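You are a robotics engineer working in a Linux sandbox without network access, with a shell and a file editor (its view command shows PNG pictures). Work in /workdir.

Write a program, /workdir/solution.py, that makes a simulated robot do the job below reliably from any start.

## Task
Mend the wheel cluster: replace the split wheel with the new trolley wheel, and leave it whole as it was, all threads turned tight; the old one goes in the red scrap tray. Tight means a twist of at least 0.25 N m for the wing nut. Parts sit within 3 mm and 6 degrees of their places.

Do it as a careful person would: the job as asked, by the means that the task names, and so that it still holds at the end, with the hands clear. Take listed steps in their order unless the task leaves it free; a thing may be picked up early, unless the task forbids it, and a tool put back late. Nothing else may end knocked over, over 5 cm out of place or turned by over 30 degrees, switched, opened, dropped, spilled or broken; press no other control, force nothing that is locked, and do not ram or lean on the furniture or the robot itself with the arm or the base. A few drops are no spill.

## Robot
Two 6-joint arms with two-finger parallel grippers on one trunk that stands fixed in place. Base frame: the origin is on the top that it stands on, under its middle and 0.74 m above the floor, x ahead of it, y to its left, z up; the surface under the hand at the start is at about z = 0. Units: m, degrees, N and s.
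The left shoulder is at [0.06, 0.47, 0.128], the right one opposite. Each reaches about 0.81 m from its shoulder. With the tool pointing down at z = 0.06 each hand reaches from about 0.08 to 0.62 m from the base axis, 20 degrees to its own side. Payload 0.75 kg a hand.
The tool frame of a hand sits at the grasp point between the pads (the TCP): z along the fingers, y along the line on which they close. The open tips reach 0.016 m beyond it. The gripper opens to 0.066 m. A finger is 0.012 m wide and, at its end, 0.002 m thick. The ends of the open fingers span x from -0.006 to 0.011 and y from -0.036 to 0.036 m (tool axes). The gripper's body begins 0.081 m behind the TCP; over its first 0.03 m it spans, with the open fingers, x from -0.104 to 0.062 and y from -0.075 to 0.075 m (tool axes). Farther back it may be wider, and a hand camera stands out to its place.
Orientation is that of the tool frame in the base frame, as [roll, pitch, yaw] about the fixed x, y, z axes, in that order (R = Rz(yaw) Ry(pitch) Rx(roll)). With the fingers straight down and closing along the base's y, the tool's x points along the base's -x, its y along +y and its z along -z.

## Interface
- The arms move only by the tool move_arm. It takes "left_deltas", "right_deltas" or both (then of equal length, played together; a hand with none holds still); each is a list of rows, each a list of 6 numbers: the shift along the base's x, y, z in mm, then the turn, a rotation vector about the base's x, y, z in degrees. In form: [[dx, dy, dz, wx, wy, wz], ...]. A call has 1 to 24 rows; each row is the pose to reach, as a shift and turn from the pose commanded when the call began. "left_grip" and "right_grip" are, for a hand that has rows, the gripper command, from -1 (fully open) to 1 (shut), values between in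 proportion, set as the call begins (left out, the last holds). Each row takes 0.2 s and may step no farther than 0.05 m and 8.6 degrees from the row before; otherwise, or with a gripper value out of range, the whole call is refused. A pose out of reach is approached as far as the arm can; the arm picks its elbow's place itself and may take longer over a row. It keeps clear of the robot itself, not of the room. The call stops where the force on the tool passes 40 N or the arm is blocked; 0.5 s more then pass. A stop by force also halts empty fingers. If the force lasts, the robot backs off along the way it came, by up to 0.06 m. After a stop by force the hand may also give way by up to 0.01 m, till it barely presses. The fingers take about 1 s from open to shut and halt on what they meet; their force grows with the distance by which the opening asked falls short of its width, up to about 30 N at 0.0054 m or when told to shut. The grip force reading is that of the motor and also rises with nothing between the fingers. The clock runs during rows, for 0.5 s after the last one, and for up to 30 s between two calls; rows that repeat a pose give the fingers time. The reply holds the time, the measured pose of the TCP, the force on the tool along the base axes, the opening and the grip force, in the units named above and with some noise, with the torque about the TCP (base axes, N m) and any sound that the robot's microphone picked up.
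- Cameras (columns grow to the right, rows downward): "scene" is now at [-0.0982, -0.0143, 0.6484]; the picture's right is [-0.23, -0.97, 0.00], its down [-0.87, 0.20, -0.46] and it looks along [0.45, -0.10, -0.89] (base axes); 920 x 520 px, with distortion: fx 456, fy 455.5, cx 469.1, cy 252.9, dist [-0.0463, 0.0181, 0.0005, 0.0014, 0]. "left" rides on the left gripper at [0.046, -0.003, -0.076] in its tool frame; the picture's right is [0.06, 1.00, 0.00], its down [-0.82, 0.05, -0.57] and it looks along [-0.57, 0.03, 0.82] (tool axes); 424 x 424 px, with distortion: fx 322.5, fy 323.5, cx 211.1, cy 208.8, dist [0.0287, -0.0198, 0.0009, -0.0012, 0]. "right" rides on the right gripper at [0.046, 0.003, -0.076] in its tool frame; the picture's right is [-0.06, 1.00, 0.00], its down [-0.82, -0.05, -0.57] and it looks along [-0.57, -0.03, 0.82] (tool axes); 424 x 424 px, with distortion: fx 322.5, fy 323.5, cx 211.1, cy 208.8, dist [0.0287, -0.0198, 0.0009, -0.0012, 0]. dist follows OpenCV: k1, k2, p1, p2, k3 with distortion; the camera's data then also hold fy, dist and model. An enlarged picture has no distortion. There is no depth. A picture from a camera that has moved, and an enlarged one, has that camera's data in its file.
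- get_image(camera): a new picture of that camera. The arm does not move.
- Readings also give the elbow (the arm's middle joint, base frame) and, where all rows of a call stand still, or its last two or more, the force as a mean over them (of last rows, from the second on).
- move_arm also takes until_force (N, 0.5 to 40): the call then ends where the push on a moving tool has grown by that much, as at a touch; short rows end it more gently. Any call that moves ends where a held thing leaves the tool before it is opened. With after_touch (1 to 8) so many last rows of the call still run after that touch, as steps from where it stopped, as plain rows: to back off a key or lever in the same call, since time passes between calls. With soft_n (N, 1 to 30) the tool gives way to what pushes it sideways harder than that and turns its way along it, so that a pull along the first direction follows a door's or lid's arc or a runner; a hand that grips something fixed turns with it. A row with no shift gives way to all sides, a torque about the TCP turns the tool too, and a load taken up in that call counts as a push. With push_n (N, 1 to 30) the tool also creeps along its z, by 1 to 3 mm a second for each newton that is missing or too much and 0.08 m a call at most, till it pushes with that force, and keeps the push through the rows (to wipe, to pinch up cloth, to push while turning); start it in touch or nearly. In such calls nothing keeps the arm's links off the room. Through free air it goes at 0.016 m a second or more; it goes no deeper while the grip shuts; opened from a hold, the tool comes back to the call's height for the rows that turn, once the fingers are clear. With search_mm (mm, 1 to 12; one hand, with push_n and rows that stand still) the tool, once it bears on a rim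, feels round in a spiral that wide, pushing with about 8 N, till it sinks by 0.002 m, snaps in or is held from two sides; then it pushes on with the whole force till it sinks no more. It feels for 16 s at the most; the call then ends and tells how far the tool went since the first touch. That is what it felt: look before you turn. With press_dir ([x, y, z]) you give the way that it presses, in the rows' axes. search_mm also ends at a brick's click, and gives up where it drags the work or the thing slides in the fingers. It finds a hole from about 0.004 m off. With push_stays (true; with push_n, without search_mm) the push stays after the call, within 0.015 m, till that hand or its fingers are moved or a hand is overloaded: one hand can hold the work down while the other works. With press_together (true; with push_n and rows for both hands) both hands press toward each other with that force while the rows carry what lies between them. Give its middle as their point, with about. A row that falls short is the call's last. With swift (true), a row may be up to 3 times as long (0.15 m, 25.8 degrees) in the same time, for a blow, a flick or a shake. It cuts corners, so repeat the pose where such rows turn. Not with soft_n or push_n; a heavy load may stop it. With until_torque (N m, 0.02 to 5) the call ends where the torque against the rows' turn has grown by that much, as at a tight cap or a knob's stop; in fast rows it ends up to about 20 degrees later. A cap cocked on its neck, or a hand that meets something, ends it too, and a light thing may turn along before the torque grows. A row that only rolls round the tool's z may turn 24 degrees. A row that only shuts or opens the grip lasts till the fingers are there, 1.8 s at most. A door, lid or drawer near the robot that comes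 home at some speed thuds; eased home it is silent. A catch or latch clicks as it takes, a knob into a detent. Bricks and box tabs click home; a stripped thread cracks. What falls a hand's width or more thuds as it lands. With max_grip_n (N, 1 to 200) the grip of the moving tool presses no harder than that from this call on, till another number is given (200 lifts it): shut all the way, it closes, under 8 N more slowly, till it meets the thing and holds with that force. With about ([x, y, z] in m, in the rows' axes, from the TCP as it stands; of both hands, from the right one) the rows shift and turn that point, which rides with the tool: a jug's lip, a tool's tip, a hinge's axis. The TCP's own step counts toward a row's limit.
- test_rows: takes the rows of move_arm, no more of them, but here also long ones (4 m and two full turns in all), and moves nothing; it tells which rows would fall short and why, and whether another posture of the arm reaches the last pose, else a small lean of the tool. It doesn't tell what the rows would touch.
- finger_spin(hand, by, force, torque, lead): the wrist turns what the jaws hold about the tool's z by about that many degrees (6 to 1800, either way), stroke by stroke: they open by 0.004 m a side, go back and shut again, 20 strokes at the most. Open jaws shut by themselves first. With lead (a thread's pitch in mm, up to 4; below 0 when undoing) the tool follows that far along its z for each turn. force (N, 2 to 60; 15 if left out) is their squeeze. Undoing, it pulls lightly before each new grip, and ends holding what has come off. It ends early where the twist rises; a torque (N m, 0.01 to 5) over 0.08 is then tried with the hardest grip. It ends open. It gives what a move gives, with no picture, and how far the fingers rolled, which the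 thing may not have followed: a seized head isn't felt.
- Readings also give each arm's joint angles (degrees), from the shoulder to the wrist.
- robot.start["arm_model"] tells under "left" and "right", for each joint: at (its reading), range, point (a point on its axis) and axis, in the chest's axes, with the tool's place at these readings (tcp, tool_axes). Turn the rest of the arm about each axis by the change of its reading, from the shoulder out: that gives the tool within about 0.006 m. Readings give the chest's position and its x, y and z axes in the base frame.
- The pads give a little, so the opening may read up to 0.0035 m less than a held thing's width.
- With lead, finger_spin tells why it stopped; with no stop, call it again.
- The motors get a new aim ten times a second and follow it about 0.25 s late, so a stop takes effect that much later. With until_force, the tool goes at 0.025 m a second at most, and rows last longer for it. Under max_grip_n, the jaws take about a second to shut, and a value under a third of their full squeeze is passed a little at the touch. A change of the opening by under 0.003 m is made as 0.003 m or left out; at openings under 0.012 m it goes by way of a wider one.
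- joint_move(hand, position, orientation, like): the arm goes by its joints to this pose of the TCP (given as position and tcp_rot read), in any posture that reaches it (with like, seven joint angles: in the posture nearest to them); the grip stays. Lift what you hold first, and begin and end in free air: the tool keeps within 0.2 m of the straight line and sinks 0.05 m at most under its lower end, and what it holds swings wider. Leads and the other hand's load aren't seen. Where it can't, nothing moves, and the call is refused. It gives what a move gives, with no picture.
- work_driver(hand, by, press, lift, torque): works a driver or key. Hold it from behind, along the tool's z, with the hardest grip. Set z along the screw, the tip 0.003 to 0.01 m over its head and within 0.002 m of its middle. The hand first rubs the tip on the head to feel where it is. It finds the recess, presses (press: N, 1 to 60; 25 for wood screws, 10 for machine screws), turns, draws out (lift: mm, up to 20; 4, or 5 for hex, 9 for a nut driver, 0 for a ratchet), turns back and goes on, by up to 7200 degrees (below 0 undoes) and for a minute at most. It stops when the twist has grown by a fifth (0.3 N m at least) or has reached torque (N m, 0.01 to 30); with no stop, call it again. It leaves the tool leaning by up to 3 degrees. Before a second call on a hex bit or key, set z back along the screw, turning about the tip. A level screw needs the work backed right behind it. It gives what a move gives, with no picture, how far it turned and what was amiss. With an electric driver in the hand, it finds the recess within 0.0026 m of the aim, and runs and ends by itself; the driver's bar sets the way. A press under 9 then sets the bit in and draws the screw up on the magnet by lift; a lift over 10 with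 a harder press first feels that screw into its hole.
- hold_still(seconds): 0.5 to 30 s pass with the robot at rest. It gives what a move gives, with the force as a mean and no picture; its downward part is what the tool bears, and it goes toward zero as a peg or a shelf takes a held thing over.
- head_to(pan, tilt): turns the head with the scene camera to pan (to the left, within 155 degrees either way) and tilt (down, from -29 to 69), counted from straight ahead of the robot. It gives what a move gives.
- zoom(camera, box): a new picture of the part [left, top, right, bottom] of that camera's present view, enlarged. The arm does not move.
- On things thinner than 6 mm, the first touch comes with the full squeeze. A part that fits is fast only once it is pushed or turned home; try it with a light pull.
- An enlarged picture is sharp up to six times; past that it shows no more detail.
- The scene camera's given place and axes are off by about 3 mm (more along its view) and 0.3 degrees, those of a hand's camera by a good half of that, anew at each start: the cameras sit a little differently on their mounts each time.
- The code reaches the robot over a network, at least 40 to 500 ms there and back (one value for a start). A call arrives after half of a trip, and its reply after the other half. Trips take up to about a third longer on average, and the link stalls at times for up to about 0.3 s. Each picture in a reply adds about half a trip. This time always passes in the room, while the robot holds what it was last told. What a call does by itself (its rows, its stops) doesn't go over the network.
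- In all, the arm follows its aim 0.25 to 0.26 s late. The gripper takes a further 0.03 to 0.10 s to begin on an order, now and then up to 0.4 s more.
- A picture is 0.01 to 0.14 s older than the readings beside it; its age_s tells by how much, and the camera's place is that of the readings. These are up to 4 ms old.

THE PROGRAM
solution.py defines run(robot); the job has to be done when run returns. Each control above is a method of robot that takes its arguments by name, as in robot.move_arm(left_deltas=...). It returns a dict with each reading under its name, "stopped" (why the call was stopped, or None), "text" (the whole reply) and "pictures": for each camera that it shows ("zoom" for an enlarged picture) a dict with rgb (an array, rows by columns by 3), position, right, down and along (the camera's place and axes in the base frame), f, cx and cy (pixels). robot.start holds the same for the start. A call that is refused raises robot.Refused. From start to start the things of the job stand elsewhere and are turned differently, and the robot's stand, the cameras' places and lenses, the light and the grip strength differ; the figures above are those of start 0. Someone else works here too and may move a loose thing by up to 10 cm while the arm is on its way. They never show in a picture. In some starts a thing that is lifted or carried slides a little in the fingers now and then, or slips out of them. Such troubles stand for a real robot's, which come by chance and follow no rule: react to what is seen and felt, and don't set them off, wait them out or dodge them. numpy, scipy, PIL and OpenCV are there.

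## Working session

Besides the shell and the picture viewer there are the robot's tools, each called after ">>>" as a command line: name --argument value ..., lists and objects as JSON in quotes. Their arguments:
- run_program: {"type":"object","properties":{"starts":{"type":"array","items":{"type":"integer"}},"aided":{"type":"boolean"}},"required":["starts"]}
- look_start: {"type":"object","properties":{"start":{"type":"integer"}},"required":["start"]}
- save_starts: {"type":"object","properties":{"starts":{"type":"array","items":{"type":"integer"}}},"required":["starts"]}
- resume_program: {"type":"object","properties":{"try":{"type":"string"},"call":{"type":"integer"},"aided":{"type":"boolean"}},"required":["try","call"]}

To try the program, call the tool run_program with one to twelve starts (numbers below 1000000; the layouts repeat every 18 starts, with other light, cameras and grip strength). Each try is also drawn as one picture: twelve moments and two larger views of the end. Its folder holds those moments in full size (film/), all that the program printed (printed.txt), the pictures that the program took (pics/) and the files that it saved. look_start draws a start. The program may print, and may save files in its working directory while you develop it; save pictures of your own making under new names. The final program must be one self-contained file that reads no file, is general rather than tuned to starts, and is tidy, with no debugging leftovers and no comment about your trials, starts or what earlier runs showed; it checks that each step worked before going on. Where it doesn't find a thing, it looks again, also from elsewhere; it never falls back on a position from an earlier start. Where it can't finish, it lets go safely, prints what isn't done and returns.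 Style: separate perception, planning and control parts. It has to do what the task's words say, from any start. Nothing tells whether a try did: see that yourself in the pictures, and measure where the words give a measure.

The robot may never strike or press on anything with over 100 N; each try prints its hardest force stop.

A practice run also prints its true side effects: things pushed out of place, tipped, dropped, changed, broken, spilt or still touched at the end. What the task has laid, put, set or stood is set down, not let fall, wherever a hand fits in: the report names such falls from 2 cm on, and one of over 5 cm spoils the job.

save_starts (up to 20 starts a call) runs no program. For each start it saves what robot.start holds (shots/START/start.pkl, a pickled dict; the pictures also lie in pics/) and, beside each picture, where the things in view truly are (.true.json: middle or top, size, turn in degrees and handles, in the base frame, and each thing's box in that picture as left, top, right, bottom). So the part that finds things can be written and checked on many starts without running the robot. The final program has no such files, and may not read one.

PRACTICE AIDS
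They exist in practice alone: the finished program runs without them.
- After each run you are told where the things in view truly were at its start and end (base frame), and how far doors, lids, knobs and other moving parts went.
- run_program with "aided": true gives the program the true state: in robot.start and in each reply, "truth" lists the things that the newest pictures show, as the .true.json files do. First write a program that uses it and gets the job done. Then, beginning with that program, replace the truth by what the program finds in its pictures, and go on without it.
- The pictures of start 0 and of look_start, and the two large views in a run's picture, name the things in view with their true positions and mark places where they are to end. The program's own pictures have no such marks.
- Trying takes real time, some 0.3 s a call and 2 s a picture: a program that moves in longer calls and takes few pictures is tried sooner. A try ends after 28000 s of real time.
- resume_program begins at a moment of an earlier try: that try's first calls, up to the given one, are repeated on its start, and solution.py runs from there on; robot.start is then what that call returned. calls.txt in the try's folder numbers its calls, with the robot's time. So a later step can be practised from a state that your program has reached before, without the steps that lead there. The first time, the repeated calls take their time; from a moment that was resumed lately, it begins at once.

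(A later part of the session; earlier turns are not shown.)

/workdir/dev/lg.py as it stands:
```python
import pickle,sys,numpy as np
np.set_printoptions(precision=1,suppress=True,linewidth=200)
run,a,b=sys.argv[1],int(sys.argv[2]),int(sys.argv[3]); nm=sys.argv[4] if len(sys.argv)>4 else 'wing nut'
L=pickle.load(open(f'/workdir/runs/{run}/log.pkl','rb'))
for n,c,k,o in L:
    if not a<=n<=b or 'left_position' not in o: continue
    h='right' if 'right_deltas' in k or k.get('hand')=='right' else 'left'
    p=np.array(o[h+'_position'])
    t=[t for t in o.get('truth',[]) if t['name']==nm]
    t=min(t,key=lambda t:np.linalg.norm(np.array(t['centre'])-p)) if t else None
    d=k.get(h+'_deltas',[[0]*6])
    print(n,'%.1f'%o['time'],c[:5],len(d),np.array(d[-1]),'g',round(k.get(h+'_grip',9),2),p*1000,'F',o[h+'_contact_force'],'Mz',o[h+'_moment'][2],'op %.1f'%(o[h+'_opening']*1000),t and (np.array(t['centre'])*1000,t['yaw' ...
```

```bash
cd /workdir && grep -n '==' runs/028_start2019/dbg.txt | sed -n 1,40p | cut -c1-100 | uniq -f3; sed -n 368,530p runs/028_start2019/dbg.txt | grep -v 'cluster' | cut -c1-190
```

```text
1:   0    0.0  == find the parts
11:  13   15.7  == take off wing nut 1
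95:  99  196.6  == take off wing nut 2
172: 178  359.7  == take off wing nut 3
240: 261  526.4  == take off the star plate
261: 282  566.2  == put the split wheel in the scrap tray
296: 323  651.0  == fit the new wheel
322: 358  713.2  == put the star plate back
349: 382  759.8  == tighten wing nut 1
614: 697 1346.7  == tighten wing nut 2
736: 826 1573.5  == tighten wing nut 3
 395  782.9   track_held left -> hold (2.0 0.1 17.0 h-179.5 l1.0) (186.1 62.5 82.6 h15.3 l0.2)truth-est [ 0.1 -0.1  0.4] yaw -75.0 tilt 1
 396  785.1   settle (187.9 62.7 93.0 h-164.3 l1.0) 0.0 -> [ 0.3  0.1 -0.1]
 397  785.1   locate 0.97 66 (186.0 62.4 76.2 h15.1 l0.1)
 397  785.1   track_held left -> hold (2.0 0.1 17.1 h-179.5 l1.1) (186.0 62.4 76.2 h15.1 l0.1)truth-est [ 0.1 -0.1 -0.2] yaw -75.0 tilt 2
 399  789.2   travel left (187.7 62.8 93.3 h-164.5 l1.0) 0.1 -> (187.4 63.1 127.0 h-164.4 l1.1)
 400  789.2   locate 0.98 62 (185.6 62.6 73.9 h15.4 l0.6)
 400  789.2   track left wing nut 1 -> (185.6 62.6 73.9 h15.4 l0.0)truth-est [ 0.5 -0.2 -0.9] yaw -75.0 tilt 0
 400  789.2  == tighten wing nut 1
 400  789.2  screw_down wing nut 1
 401  791.9   travel left (186.1 62.4 93.0 h-164.6 l0.0) 0.1 -> (186.4 61.9 123.6 h-164.4 l0.2)
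 402  791.9   locate 0.96 65 (185.6 62.5 73.6 h15.4 l0.6)
 402  791.9   track left wing nut 1 -> (185.9 62.6 73.0 h15.5 l0.0)truth-est [ 0.2 -0.2 -0. ] yaw -75.0 tilt 0
 404  795.3   settle (185.9 62.6 118.0 h-164.5 l0.0) 0.0 -> [ 0.3 -1.  -0.4]
 407  800.4   settle (185.9 62.6 93.0 h-164.5 l0.0) -> [ 0.3 -0.3  0.4]
 409  802.6   !! shut  Trouble the fingers shut to 32 mm
 409  802.6  == tighten wing nut 1
 409  802.6  screw_down wing nut 1
 410  804.9   travel left (185.9 62.6 93.0 h-164.5 l0.0) 0.1 -> (186.3 62.4 123.7 h-164.3 l0.1)
 411  804.9   locate 0.15 10 (187.1 64.0 74.0 h-13.0 l0.4)
 411  804.9   !! track left wing nut 1 Lost it is not where it was
 411  804.9  find wing nut 1
 413  812.1   travel left (270.0 460.0 290.0 h180.0 l0.0) -> (273.1 460.1 289.1 h-179.9 l0.5)
 416  813.3   locate 0.95 99 (91.0 139.4 19.6 h10.4 l63.3)
 416  813.3   examine wing nut 1
 418  823.0    travel left (39.5 139.7 90.0 h180.0 l0.0) -> (40.0 140.8 90.1 h-180.0 l0.2)
 420  827.5    travel left (83.9 184.1 90.0 h90.0 l0.0) -> (84.6 183.7 90.3 h89.9 l0.3)
 422  832.1    travel left (128.3 139.7 90.0 h0.0 l0.0) -> (127.0 140.4 88.8 h0.1 l0.2)
 423  832.1    locate 0.97 129 (94.4 142.6 9.0 h95.1 l89.7)
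 423  832.1    locate 0.95 127 (94.4 142.5 9.2 h-88.4 l89.3)
 423  832.1   -> (94.4 142.6 9.0 h-84.9 l89.7)truth-est [-0.5  0.2 -1. ] yaw 94.0 tilt 90
 423  832.1  == tighten wing nut 1
 423  832.1  pick left wing nut 1
 424  841.4   travel left (76.0 141.3 14.2 h4.0 l40.0) 0.1 -> (76.4 143.1 55.6 h4.3 l39.9)
 425  841.4   locate 0.88 57 (94.4 142.1 10.7 h-94.3 l87.5)
 425  841.4   track left wing nut 1 -> (94.4 142.1 10.7 h-94.3 l87.5)truth-est [-0.5  0.5 -2.3] yaw 94.0 tilt 90
 426  844.1   travel left (76.3 141.0 16.1 h4.3 l25.0) 0.1 -> (75.9 139.8 59.8 h4.4 l25.1)
 427  844.1   locate 0.88 57 (94.5 141.9 10.8 h-92.4 l88.0)
 427  844.1   track left wing nut 1 -> (94.5 141.9 10.8 h-92.4 l88.0)truth-est [-0.7  0.8 -2.5] yaw 94.0 tilt 90
 428  846.7   travel left (76.1 140.6 14.2 h4.4 l40.0) 0.1 -> (75.6 140.1 58.4 h4.8 l39.6)
 429  846.7   locate 0.94 61 (94.2 141.6 11.0 h-99.3 l86.0)
 429  846.7   track left wing nut 1 -> (94.2 141.6 11.0 h-99.3 l86.0)truth-est [-0.3  0.9 -2.3] yaw 94.0 tilt 90
 430  849.1   settle (75.8 140.6 39.2 h4.2 l40.0) 0.0 -> [ 0.9 -0.3 -0.5]
 444  869.8   settle (75.8 140.6 14.2 h4.2 l40.0) -> [ 0.6  0.9 -1.5]
 446  872.1   !! shut  Trouble the fingers shut to 31 mm
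 446  872.1  == tighten wing nut 1
 446  872.1  pick left wing nut 1
 447  875.3   travel left (75.8 140.6 14.2 h4.2 l40.0) 0.1 -> (76.5 142.6 55.6 h3.9 l40.0)
 448  875.3   locate 0.94 62 (94.7 139.4 12.4 h-102.1 l85.1)
 448  875.3   track left wing nut 1 -> (94.7 139.4 12.4 h-102.1 l85.1)truth-est [ 0.1  0.9 -3.6] yaw 93.0 tilt 90
 451  880.5   settle (76.3 138.8 39.2 h3.2 l40.0) 0.0 -> [-0.4  0.1  0.7]
 471  909.9   !! settle (76.3 138.8 14.2 h3.2 l40.0) Trouble the left hand does not settle at its goal
 471  909.9  == tighten wing nut 1
 471  909.9  pick left wing nut 1
 474  923.9   travel left (79.4 138.9 18.7 h-176.8 l40.0) 0.1 -> (79.7 138.3 56.8 h-177.1 l40.2)
 475  923.9   locate 0.98 83 (95.0 139.9 9.1 h-93.2 l88.1)
 475  923.9   track left wing nut 1 -> (95.0 139.9 9.1 h-93.2 l88.1)truth-est [-0.1  0.6 -0.8] yaw 93.0 tilt 90
 477  927.5   settle (79.6 139.2 43.7 h-177.0 l40.0) 0.0 -> [-0.2  1.  -1.1]
 491  948.1   settle (79.6 139.2 18.7 h-177.0 l40.0) -> [-0.3  0.8 -1.5]
 492  949.3   shut  -> 33.8
 494  953.6   slide (79.6 137.7 32.1 h-177.0 l39.7)  -> True [1.9 0.9 2.4] F [-1.2 -1.9  0.8]
 495  953.6  locate 0.88 61 (91.8 139.0 18.5 h-76.5 l87.4)
 495  953.6  track_held left -> hold (-4.1 1.6 17.6 h-150.3 l48.6) (91.8 139.0 18.5 h-76.5 l87.4)truth-est [ 1.   0.2 -0.9] yaw 96.0 tilt 87
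 496  959.0  STOP move_arm stopped in row 14 (left hand): the held thing left the tool; the commanded pose is now the measured one 
 496  959.0  !! travel left (102.1 147.5 17.8 h-103.7 l38.6) Stopped stopped in row 14 (left hand): the held thing left the tool; the commanded pose is now the measured one
 497  960.4  find wing nut 1
 499  962.4   back_off  -> (91.7 145.3 94.9 h-133.6 l6.8)
 501  969.2   travel left (270.0 460.0 290.0 h180.0 l0.0) -> (276.7 458.7 286.2 h179.5 l1.0)
 504  970.3   locate 0.97 100 (99.2 100.8 15.3 h75.0 l82.6)
 504  970.3   examine wing nut 1
 506  980.7    travel left (48.4 111.3 88.3 h165.0 l0.0) -> (48.7 112.6 81.8 h164.5 l0.9)
 508  984.9    travel left (91.3 144.2 88.3 h90.0 l0.0) -> (90.9 144.4 89.1 h90.0 l0.5)
 510  989.4    travel left (135.7 99.8 88.3 h0.0 l0.0) -> (135.9 100.0 86.0 h-0.1 l0.6)
 511  989.4    locate 0.98 138 (100.6 101.6 13.7 h3.4 l59.2)
 511  989.4    locate 0.97 136 (100.6 101.7 13.6 h-176.4 l59.4)
 511  989.4   -> (100.6 101.6 13.7 h-176.6 l59.2)truth-est [ 0.   0.1 -1.5] yaw -86.0 tilt 122
 511  989.4  == tighten wing nut 1
 511  989.4  pick left wing nut 1
 512  996.9   travel left (85.7 100.5 16.8 h4.1 l0.0) 0.1 -> (84.8 99.9 61.0 h3.7 l0.4)
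 513  996.9   locate 1.00 64 (100.3 101.5 12.3 h-177.0 l60.0)
 513  996.9   track left wing nut 1 -> (100.3 101.5 12.3 h-177.0 l60.0)truth-est [ 0.4  0.1 -0.3] yaw -86.0 tilt 122
 515 1000.6   settle (85.3 100.5 41.8 h3.5 l0.0) 0.0 -> [0.5 0.9 0.1]
 523 1012.7   settle (85.3 100.5 16.8 h3.5 l0.0) -> [-0.1  0.9 -1. ]
 524 1013.8   shut  -> 36.3
 526 1017.4   slide (85.5 99.7 29.9 h3.4 l0.2)  -> True [-0.6  1.2 -1. ] F [-0.2 -2.4  0. ]
 527 1017.4  locate 1.00 74 (101.6 99.5 26.0 h179.4 l61.5)
 527 1017.4  track_held left -> hold (15.6 -0.1 4.8 h-177.1 l61.5) (101.6 99.5 26.0 h179.4 l61.5)truth-est [ 0.1  0.3 -1.2] yaw -86.0 tilt 120
 528 1024.5  travel left (96.3 132.9 21.8 h62.8 l43.5) -> (96.7 135.0 74.8 h62.8 l43.2)
 529 1024.5  locate 1.00 73 (100.3 141.9 60.5 h72.7 l74.6)
 529 1024.5  track_held left -> hold (15.5 -0.1 5.1 h-177.0 l62.2) (100.3 141.9 60.5 h72.7 l74.6)truth-est [ 0.8 -0.2 -1.2] yaw -25.0 tilt 77
 530 1027.6  travel left (95.5 135.2 22.2 h47.3 l47.8) -> (96.6 134.9 72.4 h47.9 l47.5)
 531 1027.6  locate 1.00 74 (101.1 140.0 57.6 h53.5 l70.4)
 531 1027.6  track_held left -> hold (15.5 -0.1 5.0 h-176.6 l62.1) (101.1 140.0 57.6 h53.5 l70.4)truth-est [-0.1  0.2 -1. ] yaw -40.0 tilt 72
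 531 1027.6  put left (100.0 140.0 0.0 h0.0 l0.0) (95.4 135.1 22.1 h47.2 l47.9)
 536 1037.3   slide (95.4 135.1 22.1 h47.2 l47.9) -> True [ 1.7 -1.9  1.4] F [-3.  -0.4 -0.9]
 538 1040.8   travel left (94.2 137.2 20.8 h47.5 l47.7) 0.1 -> (94.3 136.9 63.0 h46.9 l47.6)
 539 1040.8   locate 0.31 14 (94.3 143.0 -2.4 h50.6 l67.9)
 539 1040.8   !! track left wing nut 1 Lost it is not where it was
 539 1040.8  find wing nut 1
 541 1048.0   travel left (270.0 460.0 290.0 h180.0 l0.0) -> (273.2 459.7 286.2 h180.0 l1.0)
 544 1049.1   locate 0.97 101 (91.8 135.2 20.5 h49.7 l62.9)
 544 1049.1   examine wing nut 1
 546 1060.2    travel left (42.6 129.9 90.9 h180.0 l0.0) -> (42.5 131.3 88.6 h-180.0 l0.4)
 548 1064.8    travel left (87.0 174.3 90.9 h90.0 l0.0) -> (87.5 175.2 91.5 h90.0 l0.2)
 550 1069.4    travel left (131.4 129.9 90.9 h0.0 l0.0) -> (130.6 130.1 89.4 h0.2 l0.4)
 551 1069.4    locate 0.98 127 (94.9 137.3 13.1 h47.5 l60.4)
 551 1069.4    locate 0.98 127 (94.9 137.3 13.1 h-132.4 l60.3)
 551 1069.4   -> (94.9 137.3 13.1 h-132.5 l60.4)truth-est [-0.1  0.2 -1.2] yaw -42.0 tilt 122
 551 1069.4  == tighten wing nut 1
 551 1069.4  pick left wing nut 1
 553 1087.8   travel left (86.7 128.2 18.9 h-132.1 l20.0) 0.1 -> (86.9 128.1 62.1 h-132.2 l20.0)
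 554 1087.8   locate 0.96 75 (93.4 136.6 14.8 h-132.7 l56.0)
 554 1087.8   track left wing nut 1 -> (93.4 136.6 14.8 h-132.7 l56.0)truth-est [ 1.   0.6 -2.3] yaw -42.0 tilt 122
 555 1090.2   settle (85.7 128.0 43.9 h-132.2 l20.0) 0.0 -> [-0.1 -0.1  0.1]
 562 1101.0   settle (85.7 128.0 18.9 h-132.2 l20.0) -> [ 0.7  0.2 -1.1]
 563 1102.2   shut  -> 36.3
 565 1105.9   slide (84.6 127.6 32.1 h-131.8 l19.8)  -> True [ 0.1  1.2 -1. ] F [-0.8  0.  -0.5]
 566 1105.9  locate 0.99 74 (92.8 135.4 27.8 h-131.8 l54.7)
 566 1105.9  track_held left -> hold (-9.7 -0.3 9.1 h-1.0 l74.4) (92.8 135.4 27.8 h-131.8 l54.7)truth-est [ 0.7  0.6 -2. ] yaw -42.0 tilt 119
 567 1110.0  STOP move_arm stopped in row 5 (left hand): the held thing left the tool; the commanded pose is now the measured one 
 567 1110.0  !! travel left (99.7 138.6 20.3 h-100.8 l40.6) Stopped stopped in row 5 (left hand): the held thing left the tool; the commanded pose is now the measured one
 568 1111.5  find wing nut 1
 570 1113.5   back_off  -> (87.6 128.3 99.6 h-128.7 l16.6)
 572 1120.5   travel left (270.0 460.0 290.0 h180.0 l0.0) -> (272.3 459.8 287.2 h-179.7 l0.9)
 575 1121.6   locate 0.99 88 (74.7 175.5 1.0 h12.2 l0.2)
 575 1121.6   examine wing nut 1
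 577 1133.0    travel left (31.8 187.0 83.0 h165.0 l0.0) -> (33.3 188.3 79.8 h165.2 l0.7)
 579 1137.1    travel left (74.7 219.9 83.0 h90.0 l0.0) -> (75.6 219.6 84.4 h90.1 l0.3)
 581 1141.3    travel left (117.6 187.0 83.0 h15.0 l0.0) -> (118.0 187.5 81.6 h15.3 l0.3)
 582 1141.3    locate 1.00 131 (75.5 176.4 0.5 h12.0 l0.4)
 582 1141.3    locate 1.00 131 (75.5 176.4 0.5 h11.9 l0.4)
 582 1141.3   -> (75.5 176.4 0.5 h12.0 l0.0)truth-est [ 0.3  0.7 -0.5] yaw 102.0 tilt 0
 582 1141.3  == tighten wing nut 1
 582 1141.3  pick left wing nut 1
 583 1149.7   travel left (73.5 175.9 18.5 h12.0 l0.0) 0.1 -> (73.1 175.6 59.6 h12.1 l0.3)
 584 1149.7   locate 0.95 60 (75.7 176.1 0.5 h12.4 l0.4)
 584 1149.7   track left wing nut 1 -> (75.7 176.1 0.5 h12.4 l0.0)truth-est [ 0.1  0.9 -0.5] yaw 102.0 tilt 0
 585 1152.0   settle (73.7 175.6 43.5 h12.4 l0.0) 0.0 -> [-0.6  0.   1. ]
 589 1158.3   settle (73.7 175.6 18.5 h12.4 l0.0) -> [ 0.  -0.2  0. ]
 590 1159.5   shut  -> 34.6
 592 1163.4   slide (73.7 175.4 30.7 h12.5 l0.1)  -> True [-0.3  1.9 -1.7] F [-0.5  3.9 -2.5]
 593 1163.4  locate 1.00 68 (76.0 173.6 14.2 h12.3 l0.8)
 593 1163.4  track_held left -> hold (2.0 0.1 18.2 h0.2 l0.5) (76.0 173.6 14.2 h12.3 l0.8)truth-est [-0.2  0.3 -0.2] yaw 102.0 tilt 0
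 594 1168.1  travel left (184.5 61.6 91.2 h27.5 l0.5) -> (184.5 60.9 108.6 h27.8 l0.4)
 595 1168.1  locate 0.97 66 (186.0 61.4 90.6 h27.5 l0.6)
 595 1168.1  track_held left -> hold (2.0 0.1 18.3 h0.2 l0.7) (186.0 61.4 90.6 h27.5 l0.6)truth-est [ 0.3  0.1 -0.6] yaw 117.0 tilt 0
 595 1168.1  put left (186.1 62.4 73.0 h-179.8 l0.0) (184.6 61.7 91.3 h27.7 l0.7)
 596 1170.4   settle (184.6 61.7 99.3 h27.7 l0.7) 0.0 -> [-0.8  0.5  0.3]
 597 1170.4   locate 0.99 67 (186.8 62.1 80.9 h27.6 l0.2)
 597 1170.4   track_held left -> hold (2.0 0.1 18.3 h0.3 l0.7) (186.8 62.1 80.9 h27.6 l0.2)truth-est [0.4 0.3 0.1] yaw 118.0 tilt 1
 602 1178.2   settle (184.5 61.7 94.3 h27.9 l0.7) 0.0 -> [-0.1  0.6 -0.3]
 603 1178.2   locate 0.91 62 (186.3 61.9 76.7 h27.8 l0.3)
 603 1178.2   track_held left -> hold (2.1 0.1 18.0 h0.1 l0.6) (186.3 61.9 76.7 h27.8 l0.3)truth-est [-0.1 -0.6 -0.7] yaw 118.0 tilt 1
 605 1182.1   travel left (184.3 61.2 94.6 h27.8 l0.8) 0.1 -> (184.0 62.2 127.4 h28.0 l1.0)
 606 1182.1   locate 0.80 52 (186.1 62.7 73.1 h29.8 l0.2)
 606 1182.1   track left wing nut 1 -> (186.1 62.7 73.1 h29.8 l0.0)truth-est [ 0.1 -0.3 -0.1] yaw 120.0 tilt 0
```

```bash
cd /workdir && cat src/b_parts.py; python3 dev/lg.py 028_start2019 396 412 "wing nut" | cut -c1-260; grep -n "TURNING_HEIGHT" src/*
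```

```text
# ===================================================================== part models
# A shape is a list of convex solids, those that hide others first. A solid's tone is how it
# should look (warmth, lightness); only solids marked as traced have edges that are fitted.

Solid = namedtuple("Solid", "points tone traced")

TONES = {
    "table": (0.0, 0.0), "wood": (0.20, -0.08), "blue": (-0.32, -0.16), "brass": (0.36, -0.12),
    "steel": (0.0, -0.02), "tyre": (-0.04, -0.10), "orange": (0.48, -0.12),
    "worn tyre": (0.02, -0.26), "worn hub": (0.22, -0.26), "black": (0.0, -0.36),
    "bore": (0.22, -0.40), "red": (0.36, -0.18),
}

STUD_CIRCLE, STUD_BEARINGS = 0.060, (180.0, 60.0, -60.0)
WHEEL_SEAT, PLATE_SEAT, NUT_SEAT, THREAD_TOP, STUD_TOP = 0.033, 0.062, 0.065, 0.073, 0.076
THREAD_PITCH = 1.25 * MM
TRAY_INSIDE, TRAY_FLOOR, TRAY_RIM = 0.060, 0.004, 0.030
FINGER_REACH, FULL_OPENING = 0.0165, 0.066


def solid(points_mm, tone, traced=True):
    return Solid(np.asarray(points_mm, float) * MM, TONES[tone], traced)


def lathe(profile_mm, tone, traced=True, at=(0, 0)):
    """A solid of revolution from (radius, height) pairs."""
    angles = np.linspace(0, 2 * np.pi, 48, endpoint=False)
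    return solid([(at[0] + r * np.cos(a), at[1] + r * np.sin(a), z)
                  for r, z in profile_mm for a in angles], tone, traced)


def moved(shape, pose):
    return [part._replace(points=carry(pose, part.points)) for part in shape]


def backdrop(shape):
    """The shape as something that only hides or lies behind what is fitted."""
    return [part._replace(traced=False) for part in shape]


def corners(shape):
    return np.vstack([part.points for part in shape])


def stud_frame(index, z=0.0):
    """The frame of a stud in the cluster's frame, with x pointing outward."""
    return level(yaw=STUD_BEARINGS[index]) @ level(x=STUD_CIRCLE, z=z)


def nut_shape():
    """The wing nut; the origin is under its hub and the wings lie along y."""
    wing = [(7.4, 3.4), (12.8, 4.8), (18.25, 12.7), (18.55, 14.9), (18.05, 17.2), (16.7, 19.2),
            (14.5, 20.15), (12.2, 19.95), (10.1, 18.9), (6.45, 10.9)]
    wings = [solid([(x, side * r, z) for r, z in wing for x in (-1.5, 1.5)], "brass") for side in (1, -1)]
    return wings + [lathe([(7.79, 0), (7.79, 11.1)], "brass")]


def star_shape():
    """The sheet of the star plate and of the carrier; its arms lie at STUD_BEARINGS."""
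    edge = [(8, 19.8), (66, 12.9), (70, 11.6), (73, 9.2), (75, 5.8), (75.7, 2.5)]
    arm = solid([(x, side * y, z) for x, y in edge for side in (1, -1) for z in (0, 3)], "blue")
    arms = [moved([arm], level(yaw=angle))[0] for angle in STUD_BEARINGS]
    return [lathe([(26, 0), (26, 3)], "blue", False)] + arms


def plate_shape():
    """The star plate; the origin is under its knob."""
    return [lathe([(13, 3), (13, 19.5), (11.5, 21)], "black")] + star_shape()


def wheel_shape(split=False):
    """A wheel; the origin is under its bore."""
    hub, tyre = ("worn hub", "worn tyre") if split else ("orange", "tyre")
    profile = [(25, 1.5), (28.6, 3.6), (30, 7), (30, 21), (28.6, 24.4), (25, 26.5)]
    return [lathe([(6.0, 27.2)], "bore"), lathe([(10.5, 28)], hub, False),
            lathe([(20, 26.4)], hub), lathe(profile, tyre), lathe([(10.5, 0)], hub, False)]


def stand_layers(wheels):
    """What stays of the cluster, with good wheels on the given studs, as (height, shape) pairs.

    The cluster's origin is on the table under the carrier's middle.
    """
    ticks = np.linspace(-1, 1, 9)
    rim = [(s, t) for s in (1, -1) for t in ticks] + [(t, s) for s in (1, -1) for t in ticks]
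    board = solid([(90 * x, 100 * y, z) for x, y in rim for z in (1, 12)], "wood")
    screws = [lathe([(3.4, 14.8)], "steel", at=(78 * s, 88 * t)) for s in (1, -1) for t in (1, -1)]
    stud = lathe([(4, 65), (4, 73), (3, 76)], "steel")
    axle = lathe([(5, 32), (5, 62)], "steel", False)
    layers = [(-0.01, screws + [board]), (0.029, backdrop(moved(star_shape(), level(z=0.029)))),
              (0.035, [lathe([(10.5, 32), (10.5, 62)], "steel", False)])]
    for index in range(3):
        layers += [(0.063, moved([stud], stud_frame(index))), (0.030, moved([axle], stud_frame(index)))]
    return layers + [(WHEEL_SEAT, moved(wheel_shape(), stud_frame(index, WHEEL_SEAT))) for index in wheels]


def stacked(layers):
    """One shape from (height, shape) pairs, as seen from above."""
    return [part for _, shape in sorted(layers, key=lambda layer: -layer[0]) for part in shape]


def tray_shape():
    wall = solid([(x, y, z) for x in (60, 64) for y in (-54, 54) for z in (0, 30)], "red")
    shape = [solid([(x, y, z) for x in (-60, 60) for y in (-60, 60) for z in (0, 4)], "red", False)]
    for angle in range(0, 360, 90):
        shape += moved([wall, lathe([(9, 0), (9, 30)], "red", False, at=(54, 54))], level(yaw=angle))
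    return shape


def finger_shape(opening):
    """Both fingers in the tool's frame, as the hand's camera sees them."""
    half, tip = opening / 2 / MM, FINGER_REACH / MM
    shape = []
    for side in (1, -1):
        blade = [(x, side * (half + out), tip - back) for back in (0, 62)
                 for x in (8.8 + 0.25 * back, -1.4 - 0.169 * back) for out in (0, 1 + 0.24 * back)]
        knuckle = [(x, side * (half + out), z) for x in (-12, 28) for out in (1, 40) for z in (-50, -62)]
        shape += [solid(knuckle, "black", False), solid(blade, "black")]
    return shape


@lru_cache
def hand_points(opening):
    """Points on the fingertips, the fingers and the body of a hand, in the tool's frame."""
    half, tip = opening / 2 / MM, FINGER_REACH / MM

    def section(back):
        return [(x, side * (half + out), tip - back) for side in (1, -1)
                for x in np.linspace(-2 - 0.18 * back, 9 + 0.25 * back, 4)
                for out in np.linspace(0, 2 + 0.25 * back, 3)]

    fingers = [point for back in range(12, 63, 8) for point in section(back)]
    fingers += [(x, side * (half + out), -50) for x in (-12, 8, 28) for out in (0, 13, 26, 40) for side in (1, -1)]
    rail = itertools.product((-30, -12, 7, 26), np.linspace(-76, 76, 9), (-66, -111))
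    bracket = [(x, y, z) for y in (-26, 0, 26) for x, z in
               ((-48, -100), (-66, -102), (-84, -96), (-102, -87), (-114, -112), (-85, -130))]
    camera = itertools.product((42, 63), (-14, 14), (-66, -92))
    wrist = itertools.product((-35, 0, 35), (-35, 0, 35), (-140, -190))
    body = [*rail, *bracket, *camera, *wrist]
    return [np.array(points) * MM for points in (section(0) + section(5), fingers, body)]


# A grip closes along the part's x (0), y (1) or any diameter (None), at a height over the part's
# origin, and with that point at `pad` in the tool's frame.
Grip = namedtuple("Grip", "axis height pad width opening cost")

# colour: bounds of log(red/green), log(green/blue) and log brightness, against the table's.
# period: the turn about z that leaves the part alike (0: any). leans: how it may come to lie.
Kind = namedtuple("Kind", "shape radius middle colour period leans grips")

BLUE = ((-2, -2, -3), (-0.18, -0.3, 1))
WING_TIPS = Grip(1, 0.015, (0.002, 0, 0.003), 0.0355, 0.050, 0.0)
TYRE = Grip(None, 0.014, (0.003, 0, 0.008), 0.059, FULL_OPENING, 0.0)

NUT = Kind(nut_shape(), 0.019, 0.008, ((-0.02, 0.36, -2), (0.38, 2, 1)), 180, (0, 45, 90, 126),
           (WING_TIPS, Grip(0, 0.006, (0.003, 0, 0.0125), 0.015, 0.030, 3.0)))
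PLATE = Kind(plate_shape(), 0.076, 0.003, BLUE, 120, (0, 18),
             (Grip(None, 0.013, (0.003, 0, 0.010), 0.025, 0.045, 0.0),))
WHEEL = Kind(wheel_shape(), 0.030, 0.020, ((0.35, 0.28, -1.5), (2, 2, 1)), 0, (0, 25, 55, 90), (TYRE,))
SPLIT_WHEEL = WHEEL._replace(shape=wheel_shape(split=True), colour=((0, -0.03, -3), (0.35, 0.3, -0.85)))
TRAY = Kind(tray_shape(), 0.090, 0.015, ((0.55, -0.2, -3), (3, 0.22, 1)), 90, (0,), ())
CLUSTER = Kind(stacked(stand_layers(range(3)) + [(PLATE_SEAT, moved(plate_shape(), level(z=PLATE_SEAT)))]),
               0.135, 0.062, BLUE, 360, (0,), ())
396 785.1 move_ 5 [ 0.  -0.4 -5.5  0.  -0.  -0. ] g 9 [175.9  64.1  94.6] F [1.5, -3.0, -0.1] Mz -0.01 op 34.4 (array([180.,  65.,  86.]), -75.0, 2) 
398 786.9 move_ 1 [0. 0. 0. 0. 0. 0.] g -0.52 [175.9  64.2  94.6] F [0.9, -2.4, -0.3] Mz 0.0 op 50.3 (array([180.,  65.,  83.]), -75.0, 0) 
399 789.2 move_ 8 [-1.2  1.  33.8 -0.1  0.1 -0.4] g -0.52 [174.9  64.5 128.2] F [-0.5, 0.4, -1.0] Mz 0.0 op 50.3 (array([180.,  65.,  83.]), -75.0, 0) 
401 791.9 move_ 7 [-0.6 -0.8 -3.8 -0.2  1.1 -0.2] g -0.52 [174.8  63.1 124.4] F [1.4, -2.5, 0.0] Mz 0.02 op 50.3 (array([180.,  65.,  83.]), -75.0, 0) 
403 793.9 move_ 4 [-0.2  0.3 -5.6 -0.   0.1  0.1] g 9 [174.3  65.1 118.6] F [-1.0, 1.6, -2.4] Mz 0.06 op 50.3 (array([180.,  65.,  83.]), -75.0, 0) 
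404 795.3 move_ 4 [-0.  -0.3  0.1 -0.   0.  -0. ] g 9 [174.   64.9 119.3] F [-0.2, 3.1, -2.1] Mz 0.03 op 50.3 (array([180.,  65.,  83.]), -75.0, 0) 
405 797.5 move_ 8 [  0.7  -0.8 -25.1   0.   -0.1   0.2] g 9 [174.6  64.5  94.8] F [0.6, 0.0, 0.4] Mz -0.02 op 50.3 (array([180.,  65.,  83.]), -75.0, 0) 
406 799.0 move_ 4 [-0.  -0.1 -0.2 -0.   0.   0. ] g 9 [174.6  63.4  93.1] F [2.1, -4.4, -0.1] Mz 0.0 op 50.3 (array([180.,  65.,  83.]), -75.0, 0) 
407 800.4 move_ 4 [-0.   0.1  0.2  0.  -0.  -0. ] g 9 [174.4  64.3  93.5] F [-1.1, 1.1, -2.0] Mz 0.06 op 50.3 (array([180.,  65.,  83.]), -75.0, 0) 
408 801.6 move_ 1 [0. 0. 0. 0. 0. 0.] g 1.0 [174.5  63.7  94. ] F [0.6, 0.0, -0.1] Mz 0.01 op 31.5 (array([179.,  67.,  90.]), -75.0, 18) 
409 802.6 move_ 1 [0. 0. 0. 0. 0. 0.] g -0.52 [174.5  63.7  94. ] F [1.0, -2.2, 0.5] Mz 0.03 op 49.6 (array([178.,  71.,  85.]), -75.0, 5) 
410 804.9 move_ 8 [-0.7  0.7 30.7 -0.1  0.1 -0.3] g -0.52 [174.6  63.7 124.6] F [-0.3, -0.5, -0.7] Mz 0.02 op 49.6 (array([ 78., 145.,   8.]), 94.0, 90) 
412 810.9 move_ 24 [ 94.6 393.9 157.2   0.   -4.6 -17.1] g -1.0 [267.1 456.1 289.8] F [-4.6, -0.2, -5.3] Mz 0.03 op 65.5 (array([ 75., 275.,  10.]), -74.0, 0) 
src/e_planning.py:12:TURNING_HEIGHT = 0.020                        # of the tool over a nut that it turns
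src/e_planning.py:127:    place = [*nut.pose[:2, 3], NUT_SEAT + TURNING_HEIGHT]
src/e_planning.py:143:    return Plan(pointing_down((x, y, max(z, NUT_SEAT) + TURNING_HEIGHT - deeper), yaw), WING_TIPS, 0.0)
src/g_job.py:463:                lower = min(height + TURNING_HEIGHT - 1.5 * MM - arm.tool[2, 3], 0)
```

```bash
cd /workdir && cat src/e_planning.py; cat dev/lander.py
```

```text
# ======================================================================== planning

Plan = namedtuple("Plan", "pose grip cost")
# Where a part is to go. entry: the height of what it has to be threaded on, or None.
Place = namedtuple("Place", "pose entry")

NO_PLAN = Plan(None, None, np.inf)
WANTED_ROOM = np.array([2, 6, 14]) * MM       # round the fingertips, the fingers and the body
TRAVEL_HEIGHT = 0.044                         # clears any loose part, wherever it may lie
TURNING_HEIGHT = 0.020                        # of the tool over a nut that it turns
HALF_SWEEP = 105


def crowding(relief, pose, opening):
    """The cost of how little room the hand has at a pose; infinite if it would touch."""
    tips, fingers, body = (carry(pose, points) for points in hand_points(opening))
    tips[:, 2] = np.maximum(tips[:, 2], WANTED_ROOM[0] + 1e-6)      # they may come down to the table
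    room = np.array([relief.room(points) for points in (tips, fingers, body)])
    return np.inf if room.min() < 0 else 3 * np.maximum(1 - room / WANTED_ROOM, 0).sum()


def strain(arm, pose, slack=8):
    """The cost of the arm's posture at and over a pose; infinite if out of reach."""
    cost = 0.0
    for height in (0, 0.05):
        goal = raised(pose, height)
        joints = arm.joints_for(goal)
        bend = joints[2] - arm.chain.straight_elbow
        if (apart(goal, arm.calibration.tool(joints))[0] > MM or bend < 18
                or (np.abs(joints - arm.chain.limits.mean(1)) > np.ptp(arm.chain.limits, axis=1) / 2 - slack).any()):
            return np.inf
        cost += max(0, 45 - bend) / 40 + abs(joints - arm.joints)[5] / 500
    near_failures = sum(distance < 0.02 and angle < 20 for distance, angle in map(partial(apart, pose), arm.failures))
    return cost + 4 * near_failures


def best_plan(arm, relief, options):
    """The cheapest of some plans, counting in room and posture."""
    options = [plan._replace(cost=plan.cost + crowding(relief, plan.pose, plan.grip.opening)) for plan in options]
    best = NO_PLAN
    for plan in sorted(options, key=lambda plan: plan.cost)[:60]:
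        if plan.cost >= best.cost:
            break
        best = min(best, plan._replace(cost=plan.cost + strain(arm, plan.pose)), key=lambda plan: plan.cost)
    return best


def tip_rise(relief, pose, grip):
    """How much higher the hand has to be for its fingertips to touch nothing."""
    tips = carry(pose, hand_points(grip.opening)[0])
    return max(0, (relief.under(tips)[:, 0] - tips[:, 2]).max() + 0.3 * MM)


def closing_yaws(arm, thing, grip):
    """The headings of the hand with which its fingers close level on the thing, and their costs."""
    if grip.axis is not None:
        across = thing.pose[:3, grip.axis]
        return [(bearing(across) + side, 0) for side in (90, -90) if abs(across[2]) < 0.55]
    if lean(thing.pose) > 6:
        return [(bearing(thing.pose[:3, 2]) + side, 0) for side in (0, 180)]
    if thing.kind is PLATE:         # best with one of its arms in full view of the camera
        return [(heading(thing.pose) + turn, float(turn % 120 > 0)) for turn in range(0, 360, 20)]
    return [(heading(arm.tool) + turn, 0) for turn in range(0, 360, 15)]


def plan_grasp(arm, world, thing):
    relief, options, axis = world.relief(thing), [], thing.pose[:3, 2]
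    for grip in thing.kind.grips:
        contact = carry(thing.pose, [0, 0, grip.height])
        for yaw, cost in closing_yaws(arm, thing, grip):
            aligned = -np.degrees(np.arctan2(axis @ level(yaw=yaw)[:3, 0], axis[2]))
            for pitch in {*range(-40, 41, 10), float(np.clip(aligned, -25, 25))}:
                pose = pointing_down(contact, yaw) @ pitched(pitch) @ frame(origin=np.negative(grip.pad))
                rise = tip_rise(relief, pose, grip)
                if rise < FINGER_REACH - grip.pad[2] - 2.5 * MM:
                    options.append(Plan(raised(pose, rise), grip,
                                        grip.cost + cost + abs(pitch - aligned) / 12 + rise / (4 * MM)))
    return best_plan(arm, relief, options)


def plan_place(arm, world, thing, hold, grip, place):
    """The tool's pose for setting a thing down; hold is the thing's pose in the tool's frame.

    On the table, a thing that is held askew is brought as near upright as the hand can lean.
    """
    now = pointing_down((0, 0, 0), heading(arm.tool)) @ hold
    tilt, askew = lean(now), inv(upright(now)) @ now
    if place.entry and thing.kind is PLATE:
        yaws = [(heading(place.pose) + turn, 3.0 * (turn > 0)) for turn in (0, 120, 240)]
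    else:
        yaws = [(heading(upright(now)) + turn, 0) for turn in range(0, 360, 15)]
    relief, options = world.relief(thing), []
    for left in [0] if place.entry else np.arange(0, tilt + 1, 5):
        lying = between(np.eye(4), askew, left / max(tilt, 1))
        lying = raised(lying, -carry(lying, corners(thing.kind.shape))[:, 2].min())
        for yaw, cost in yaws:
            pose = level(*place.pose[:3, 3], yaw) @ lying @ inv(hold)
            slant, rise = 180 - lean(pose), tip_rise(relief, pose, grip)
            if slant < (27 if place.entry else 48) and rise < 10 * MM:
                options.append(Plan(raised(pose, rise), grip, cost + left / 4 + slant / 40 + rise / (2 * MM)))
    return best_plan(arm, relief, options)


def free_places(arm, world, thing, near, kept=()):
    """Places on the bare table for a thing: first those that are roomy and near a point.

    kept: (point, radius) of patches that are to stay free.
    """
    bare = (world.relief(thing).heights <= 0).astype(np.uint8)
    points = Relief.cell_points()[::5, ::5].reshape(-1, 3)
    room = cv2.distanceTransform(bare, cv2.DIST_L2, 5)[::5, ::5].ravel() * Relief.CELL
    for point, radius in [*kept, *world.taken]:
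        room = np.minimum(room, norm(points - point, axis=1) - radius)
    room -= thing.kind.radius
    reach = norm((points - arm.chain.shoulder)[:, :2], axis=1)
    usable = ((room > 0.012) & (reach > 0.2) & (reach < 0.53) & (points[:, 0] > 0.07)
              & (np.abs(points[:, 1]) < 0.42) & (norm(points, axis=1) > 0.17))
    costs = norm((points - near)[:, :2], axis=1) + np.maximum(reach - 0.42, 0) + 8 * np.maximum(0.03 - room, 0)
    return [Place(level(*point), None) for point in points[usable][np.argsort(costs[usable])]]


def sweep_middle(arm, world, nut):
    """The heading about which the hand has most room to swing to and fro over a nut."""
    relief = world.relief(nut)
    place = [*nut.pose[:2, 3], NUT_SEAT + TURNING_HEIGHT]
    yaws = np.arange(0, 360, 15)
    room = np.array([min(crowding(relief, pointing_down(place, yaw), WING_TIPS.opening), 20) for yaw in yaws])
    wrist = np.abs(wrap(arm.joints_for(pointing_down(place, 0))[5] + yaws))
    costs = [room[np.abs(wrap(yaws - yaw)) <= HALF_SWEEP].sum() for yaw in yaws] + wrist / 100
    return yaws[np.argmin(np.where(wrist < 168 - HALF_SWEEP, costs, np.inf))]


def plan_turning_grip(nut, middle, sense):
    """The grip on a nut's wing tips that lies farthest back in the sweep.

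    To do it up, the fingers take it deeper, where they bear more twist, once it is on its thread.
    """
    yaw = middle + wrap(heading(nut.pose) - middle + 12 * sense, 180) - 12 * sense
    x, y, z = nut.pose[:3, 3]
    deeper = 1.3 * MM if sense < 0 and z < THREAD_TOP - THREAD_PITCH else 0
    return Plan(pointing_down((x, y, max(z, NUT_SEAT) + TURNING_HEIGHT - deeper), yaw), WING_TIPS, 0.0)


def viewpoints(arm, world, point, height):
    """Tool poses from which the camera sees a point; the first three look from well apart."""
    relief, found = world.relief(), []
    leeway = 0.003 if arm.calibration.views else 0.022
    for yaw in range(0, 360, 15):
        place = point + level(yaw=yaw)[:3, :3] @ [0.6 * height, 0, height]
        outward = (place - arm.chain.shoulder) * [1, 1, 0]
        pose = pointing_down(place - outward * max(0, 1 - 0.52 / norm(outward)), yaw)
        seen = carry(inv(pose @ arm.calibration.mount), point)
        near_by = [level(*shift) @ pose for shift in itertools.product((-leeway, leeway), repeat=2)]
        if (norm(seen[:2]) < 0.4 * seen[2] and all(crowding(relief, other, FULL_OPENING) < 4 for other in near_by)
                and strain(arm, pose) < 4):
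            found.append((arm.joints_for(pose)[5], pose))
    if len(found) < 3:
        return [pose for _, pose in found]
    wrist = np.array([angle for angle, _ in found])

    def spacing(trio):
        return np.minimum(np.abs(np.diff(wrist[list(trio)])), 85).prod() ** 0.5 - 0.1 * np.abs(wrist[list(trio)]).max()

    trio = max(itertools.combinations(np.argsort(wrist), 3), key=spacing)
    trio = min(trio, trio[::-1], key=lambda order: abs(wrist[order[0]] - arm.joints[5]))
    return [found[i][1] for i in [*trio, *(i for i in range(0, len(found), 3) if i not in trio)]]


def straight(start, end, pace, turn=None):
    """Poses along a line; turn is the change of heading, where that is not the shortest one."""
    turn = wrap(heading(end) - heading(start)) if turn is None else turn
    unturned = frame(level(yaw=-turn)[:3, :3] @ end[:3, :3], end[:3, 3])
    distance, tilt = apart(unturned, start)
    count = int(np.ceil(max(distance / pace, np.hypot(turn, tilt) / 7, 1e-3)))
    poses = [between(start, unturned, (i + 1) / count) for i in range(count)]
    return [frame(level(yaw=turn * (i + 1) / count)[:3, :3] @ pose[:3, :3], pose[:3, 3]) for i, pose in enumerate(poses)]


def arched(relief, track, points):
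    """The track, lifted so that points that ride with the tool pass over all that is low.

    It rises on the spot, and comes down at its end as far as there is room to spare.
    """
    poses, start = np.array(track), track[0]
    heights, ceiling = poses[:, 2, 3].copy(), max(poses[:, 2, 3].max(), 0.11) + 0.07
    for index, pose in enumerate(poses):
        spots = carry(pose, points)
        needed = pose[2, 3] + np.maximum(relief.under(spots)[:, -1], TRAVEL_HEIGHT) - spots[:, 2]
        heights[index] = needed[needed < ceiling].max(initial=pose[2, 3])
    end = raised(track[-1], heights[-1] - track[-1][2, 3])
    arch = np.minimum(np.maximum.accumulate(heights), np.maximum.accumulate(heights[::-1])[::-1])
    poses[:, 2, 3] = np.max([arch, np.r_[arch[1:], 0], np.r_[0, arch[:-1]]], axis=0)
    return straight(start, poses[0], 0.012) + list(poses[1:]) + straight(poses[-1], end, 0.015)


def plan_route(arm, relief, goal, opening, load):
    """Poses that lead from the tool, over and round everything, to a little above goal.

    load: points of what the hand holds, in the tool's frame.
    """
    start, points = arm.tool, np.vstack([*hand_points(opening), load])
    change = arm.joints_for(goal) - arm.joints
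    turn = change[5] - change[0]
    turn += wrap(heading(goal) - heading(start) - turn)
    _, y, z = (start + goal)[:3, 3] / 2
    tracks = [straight(start, goal, 0.02, turn)]
    for hub in (goal[:3, 3], start[:3, 3], (0.21, y, z), *((0.23, arm.side * out, z) for out in (0.2, 0.3))):
        before, after = frame(start[:3, :3], hub), frame(goal[:3, :3], hub)
        tracks.append(straight(start, before, 0.02) + straight(before, after, 0.02, turn)
                      + straight(after, goal, 0.02))
    routes = []
    for track in tracks:
        route = arched(relief, [start] + track, points)
        intrusions = np.array([relief.intrusions(carry(pose, points)) for pose in route])
        if intrusions[:, 0].max() <= intrusions[0, 0]:
            closeness = np.count_nonzero(intrusions, axis=1).sum()
            routes.append((len(route) + 2 * closeness + max(pose[2, 3] for pose in route) / 0.004, route))
    for _, route in sorted(routes, key=lambda entry: entry[0]):
        if arm.path(route) is not None:
            return route
    raise NoWay("there is no clear way for the hand")


def load_points(kind, hold):
    """Points that fill a held thing, in the tool's frame."""
    ticks = np.linspace(-1, 1, 3 + 2 * int(kind.radius / 0.012)) * kind.radius
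    top = corners(kind.shape)[:, 2].max()
    return carry(hold, [(x, y, z) for x in ticks for y in ticks for z in (0, top)
                        if np.hypot(x, y) < 1.02 * kind.radius])
# ---- repeated landings of a nut
NLAND=16; OFF=2.0
_rng=np.random.default_rng(1); _aim=Job.aim; _th=Eyes.track_held
def aim(self,arm,place,goal=None):
    g=_aim(self,arm,place,goal)
    if goal is not None and place.entry and DR_first[0] and OFF:
        DR_first[0]=0; a=_rng.uniform(0,6.283); r=_rng.uniform(0,OFF)*MM; dbg('OFFSET %.1f'%(r/MM)); g=level(r*np.cos(a),r*np.sin(a))@g
    return g
def track_held(self,arm):
    _th(self,arm); th=self.hands.held.thing; p=th.pose[:3,3]
    if .07<p[2]<.0775:
        st=min((self.world.cluster@stud_frame(i,THREAD_TOP) for i in range(3)),key=lambda s:norm(s[:3,3]-p))[:3,3]
        t=min((t for t in D.truth if t['name']=='wing nut'),key=lambda t:norm(carry(D.fix,t['centre'])-p))
        R=level(yaw=heading(arm.tool))[:3,:3].T
        dbg('SEEN',R@(p-st)*1000,'lean %.1f'%lean(th.pose),'true',R@(carry(D.fix,t['centre'])-st-[0,0,.01])*1000,t['tilt'],'open %.1f'%(arm.opening*1000),arm.reading('contact_force'))
def fasten(self,index):
    DR_n[index]+=1; DR_first[0]=1
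    if self.nuts[index].fitted: DR_up[0]=_rng.choice([0,.002,.004])
    else: DR_up[0]=0
    self.bring(self.nuts[index],Place(self.world.cluster@stud_frame(index,THREAD_TOP),STUD_TOP))
    t=min((t for t in D.truth if t['name']=='wing nut'),key=lambda t:norm(carry(D.fix,t['centre'])-self.nuts[index].pose[:3,3])); dbg('RESULT',t['centre'],t['tilt'],self.nuts[index].fitted)
    return DR_n[index]>=NLAND//3
DR_n=[0,0,0]; DR_first=[1]; Job.aim=aim; Eyes.track_held=track_held; Job.fasten=fasten
DR_up=[0]; _pg=plan_grasp
def plan_grasp(*a):
    p=_pg(*a); return p if p.pose is None else p._replace(pose=raised(p.pose,DR_up[0]))
```

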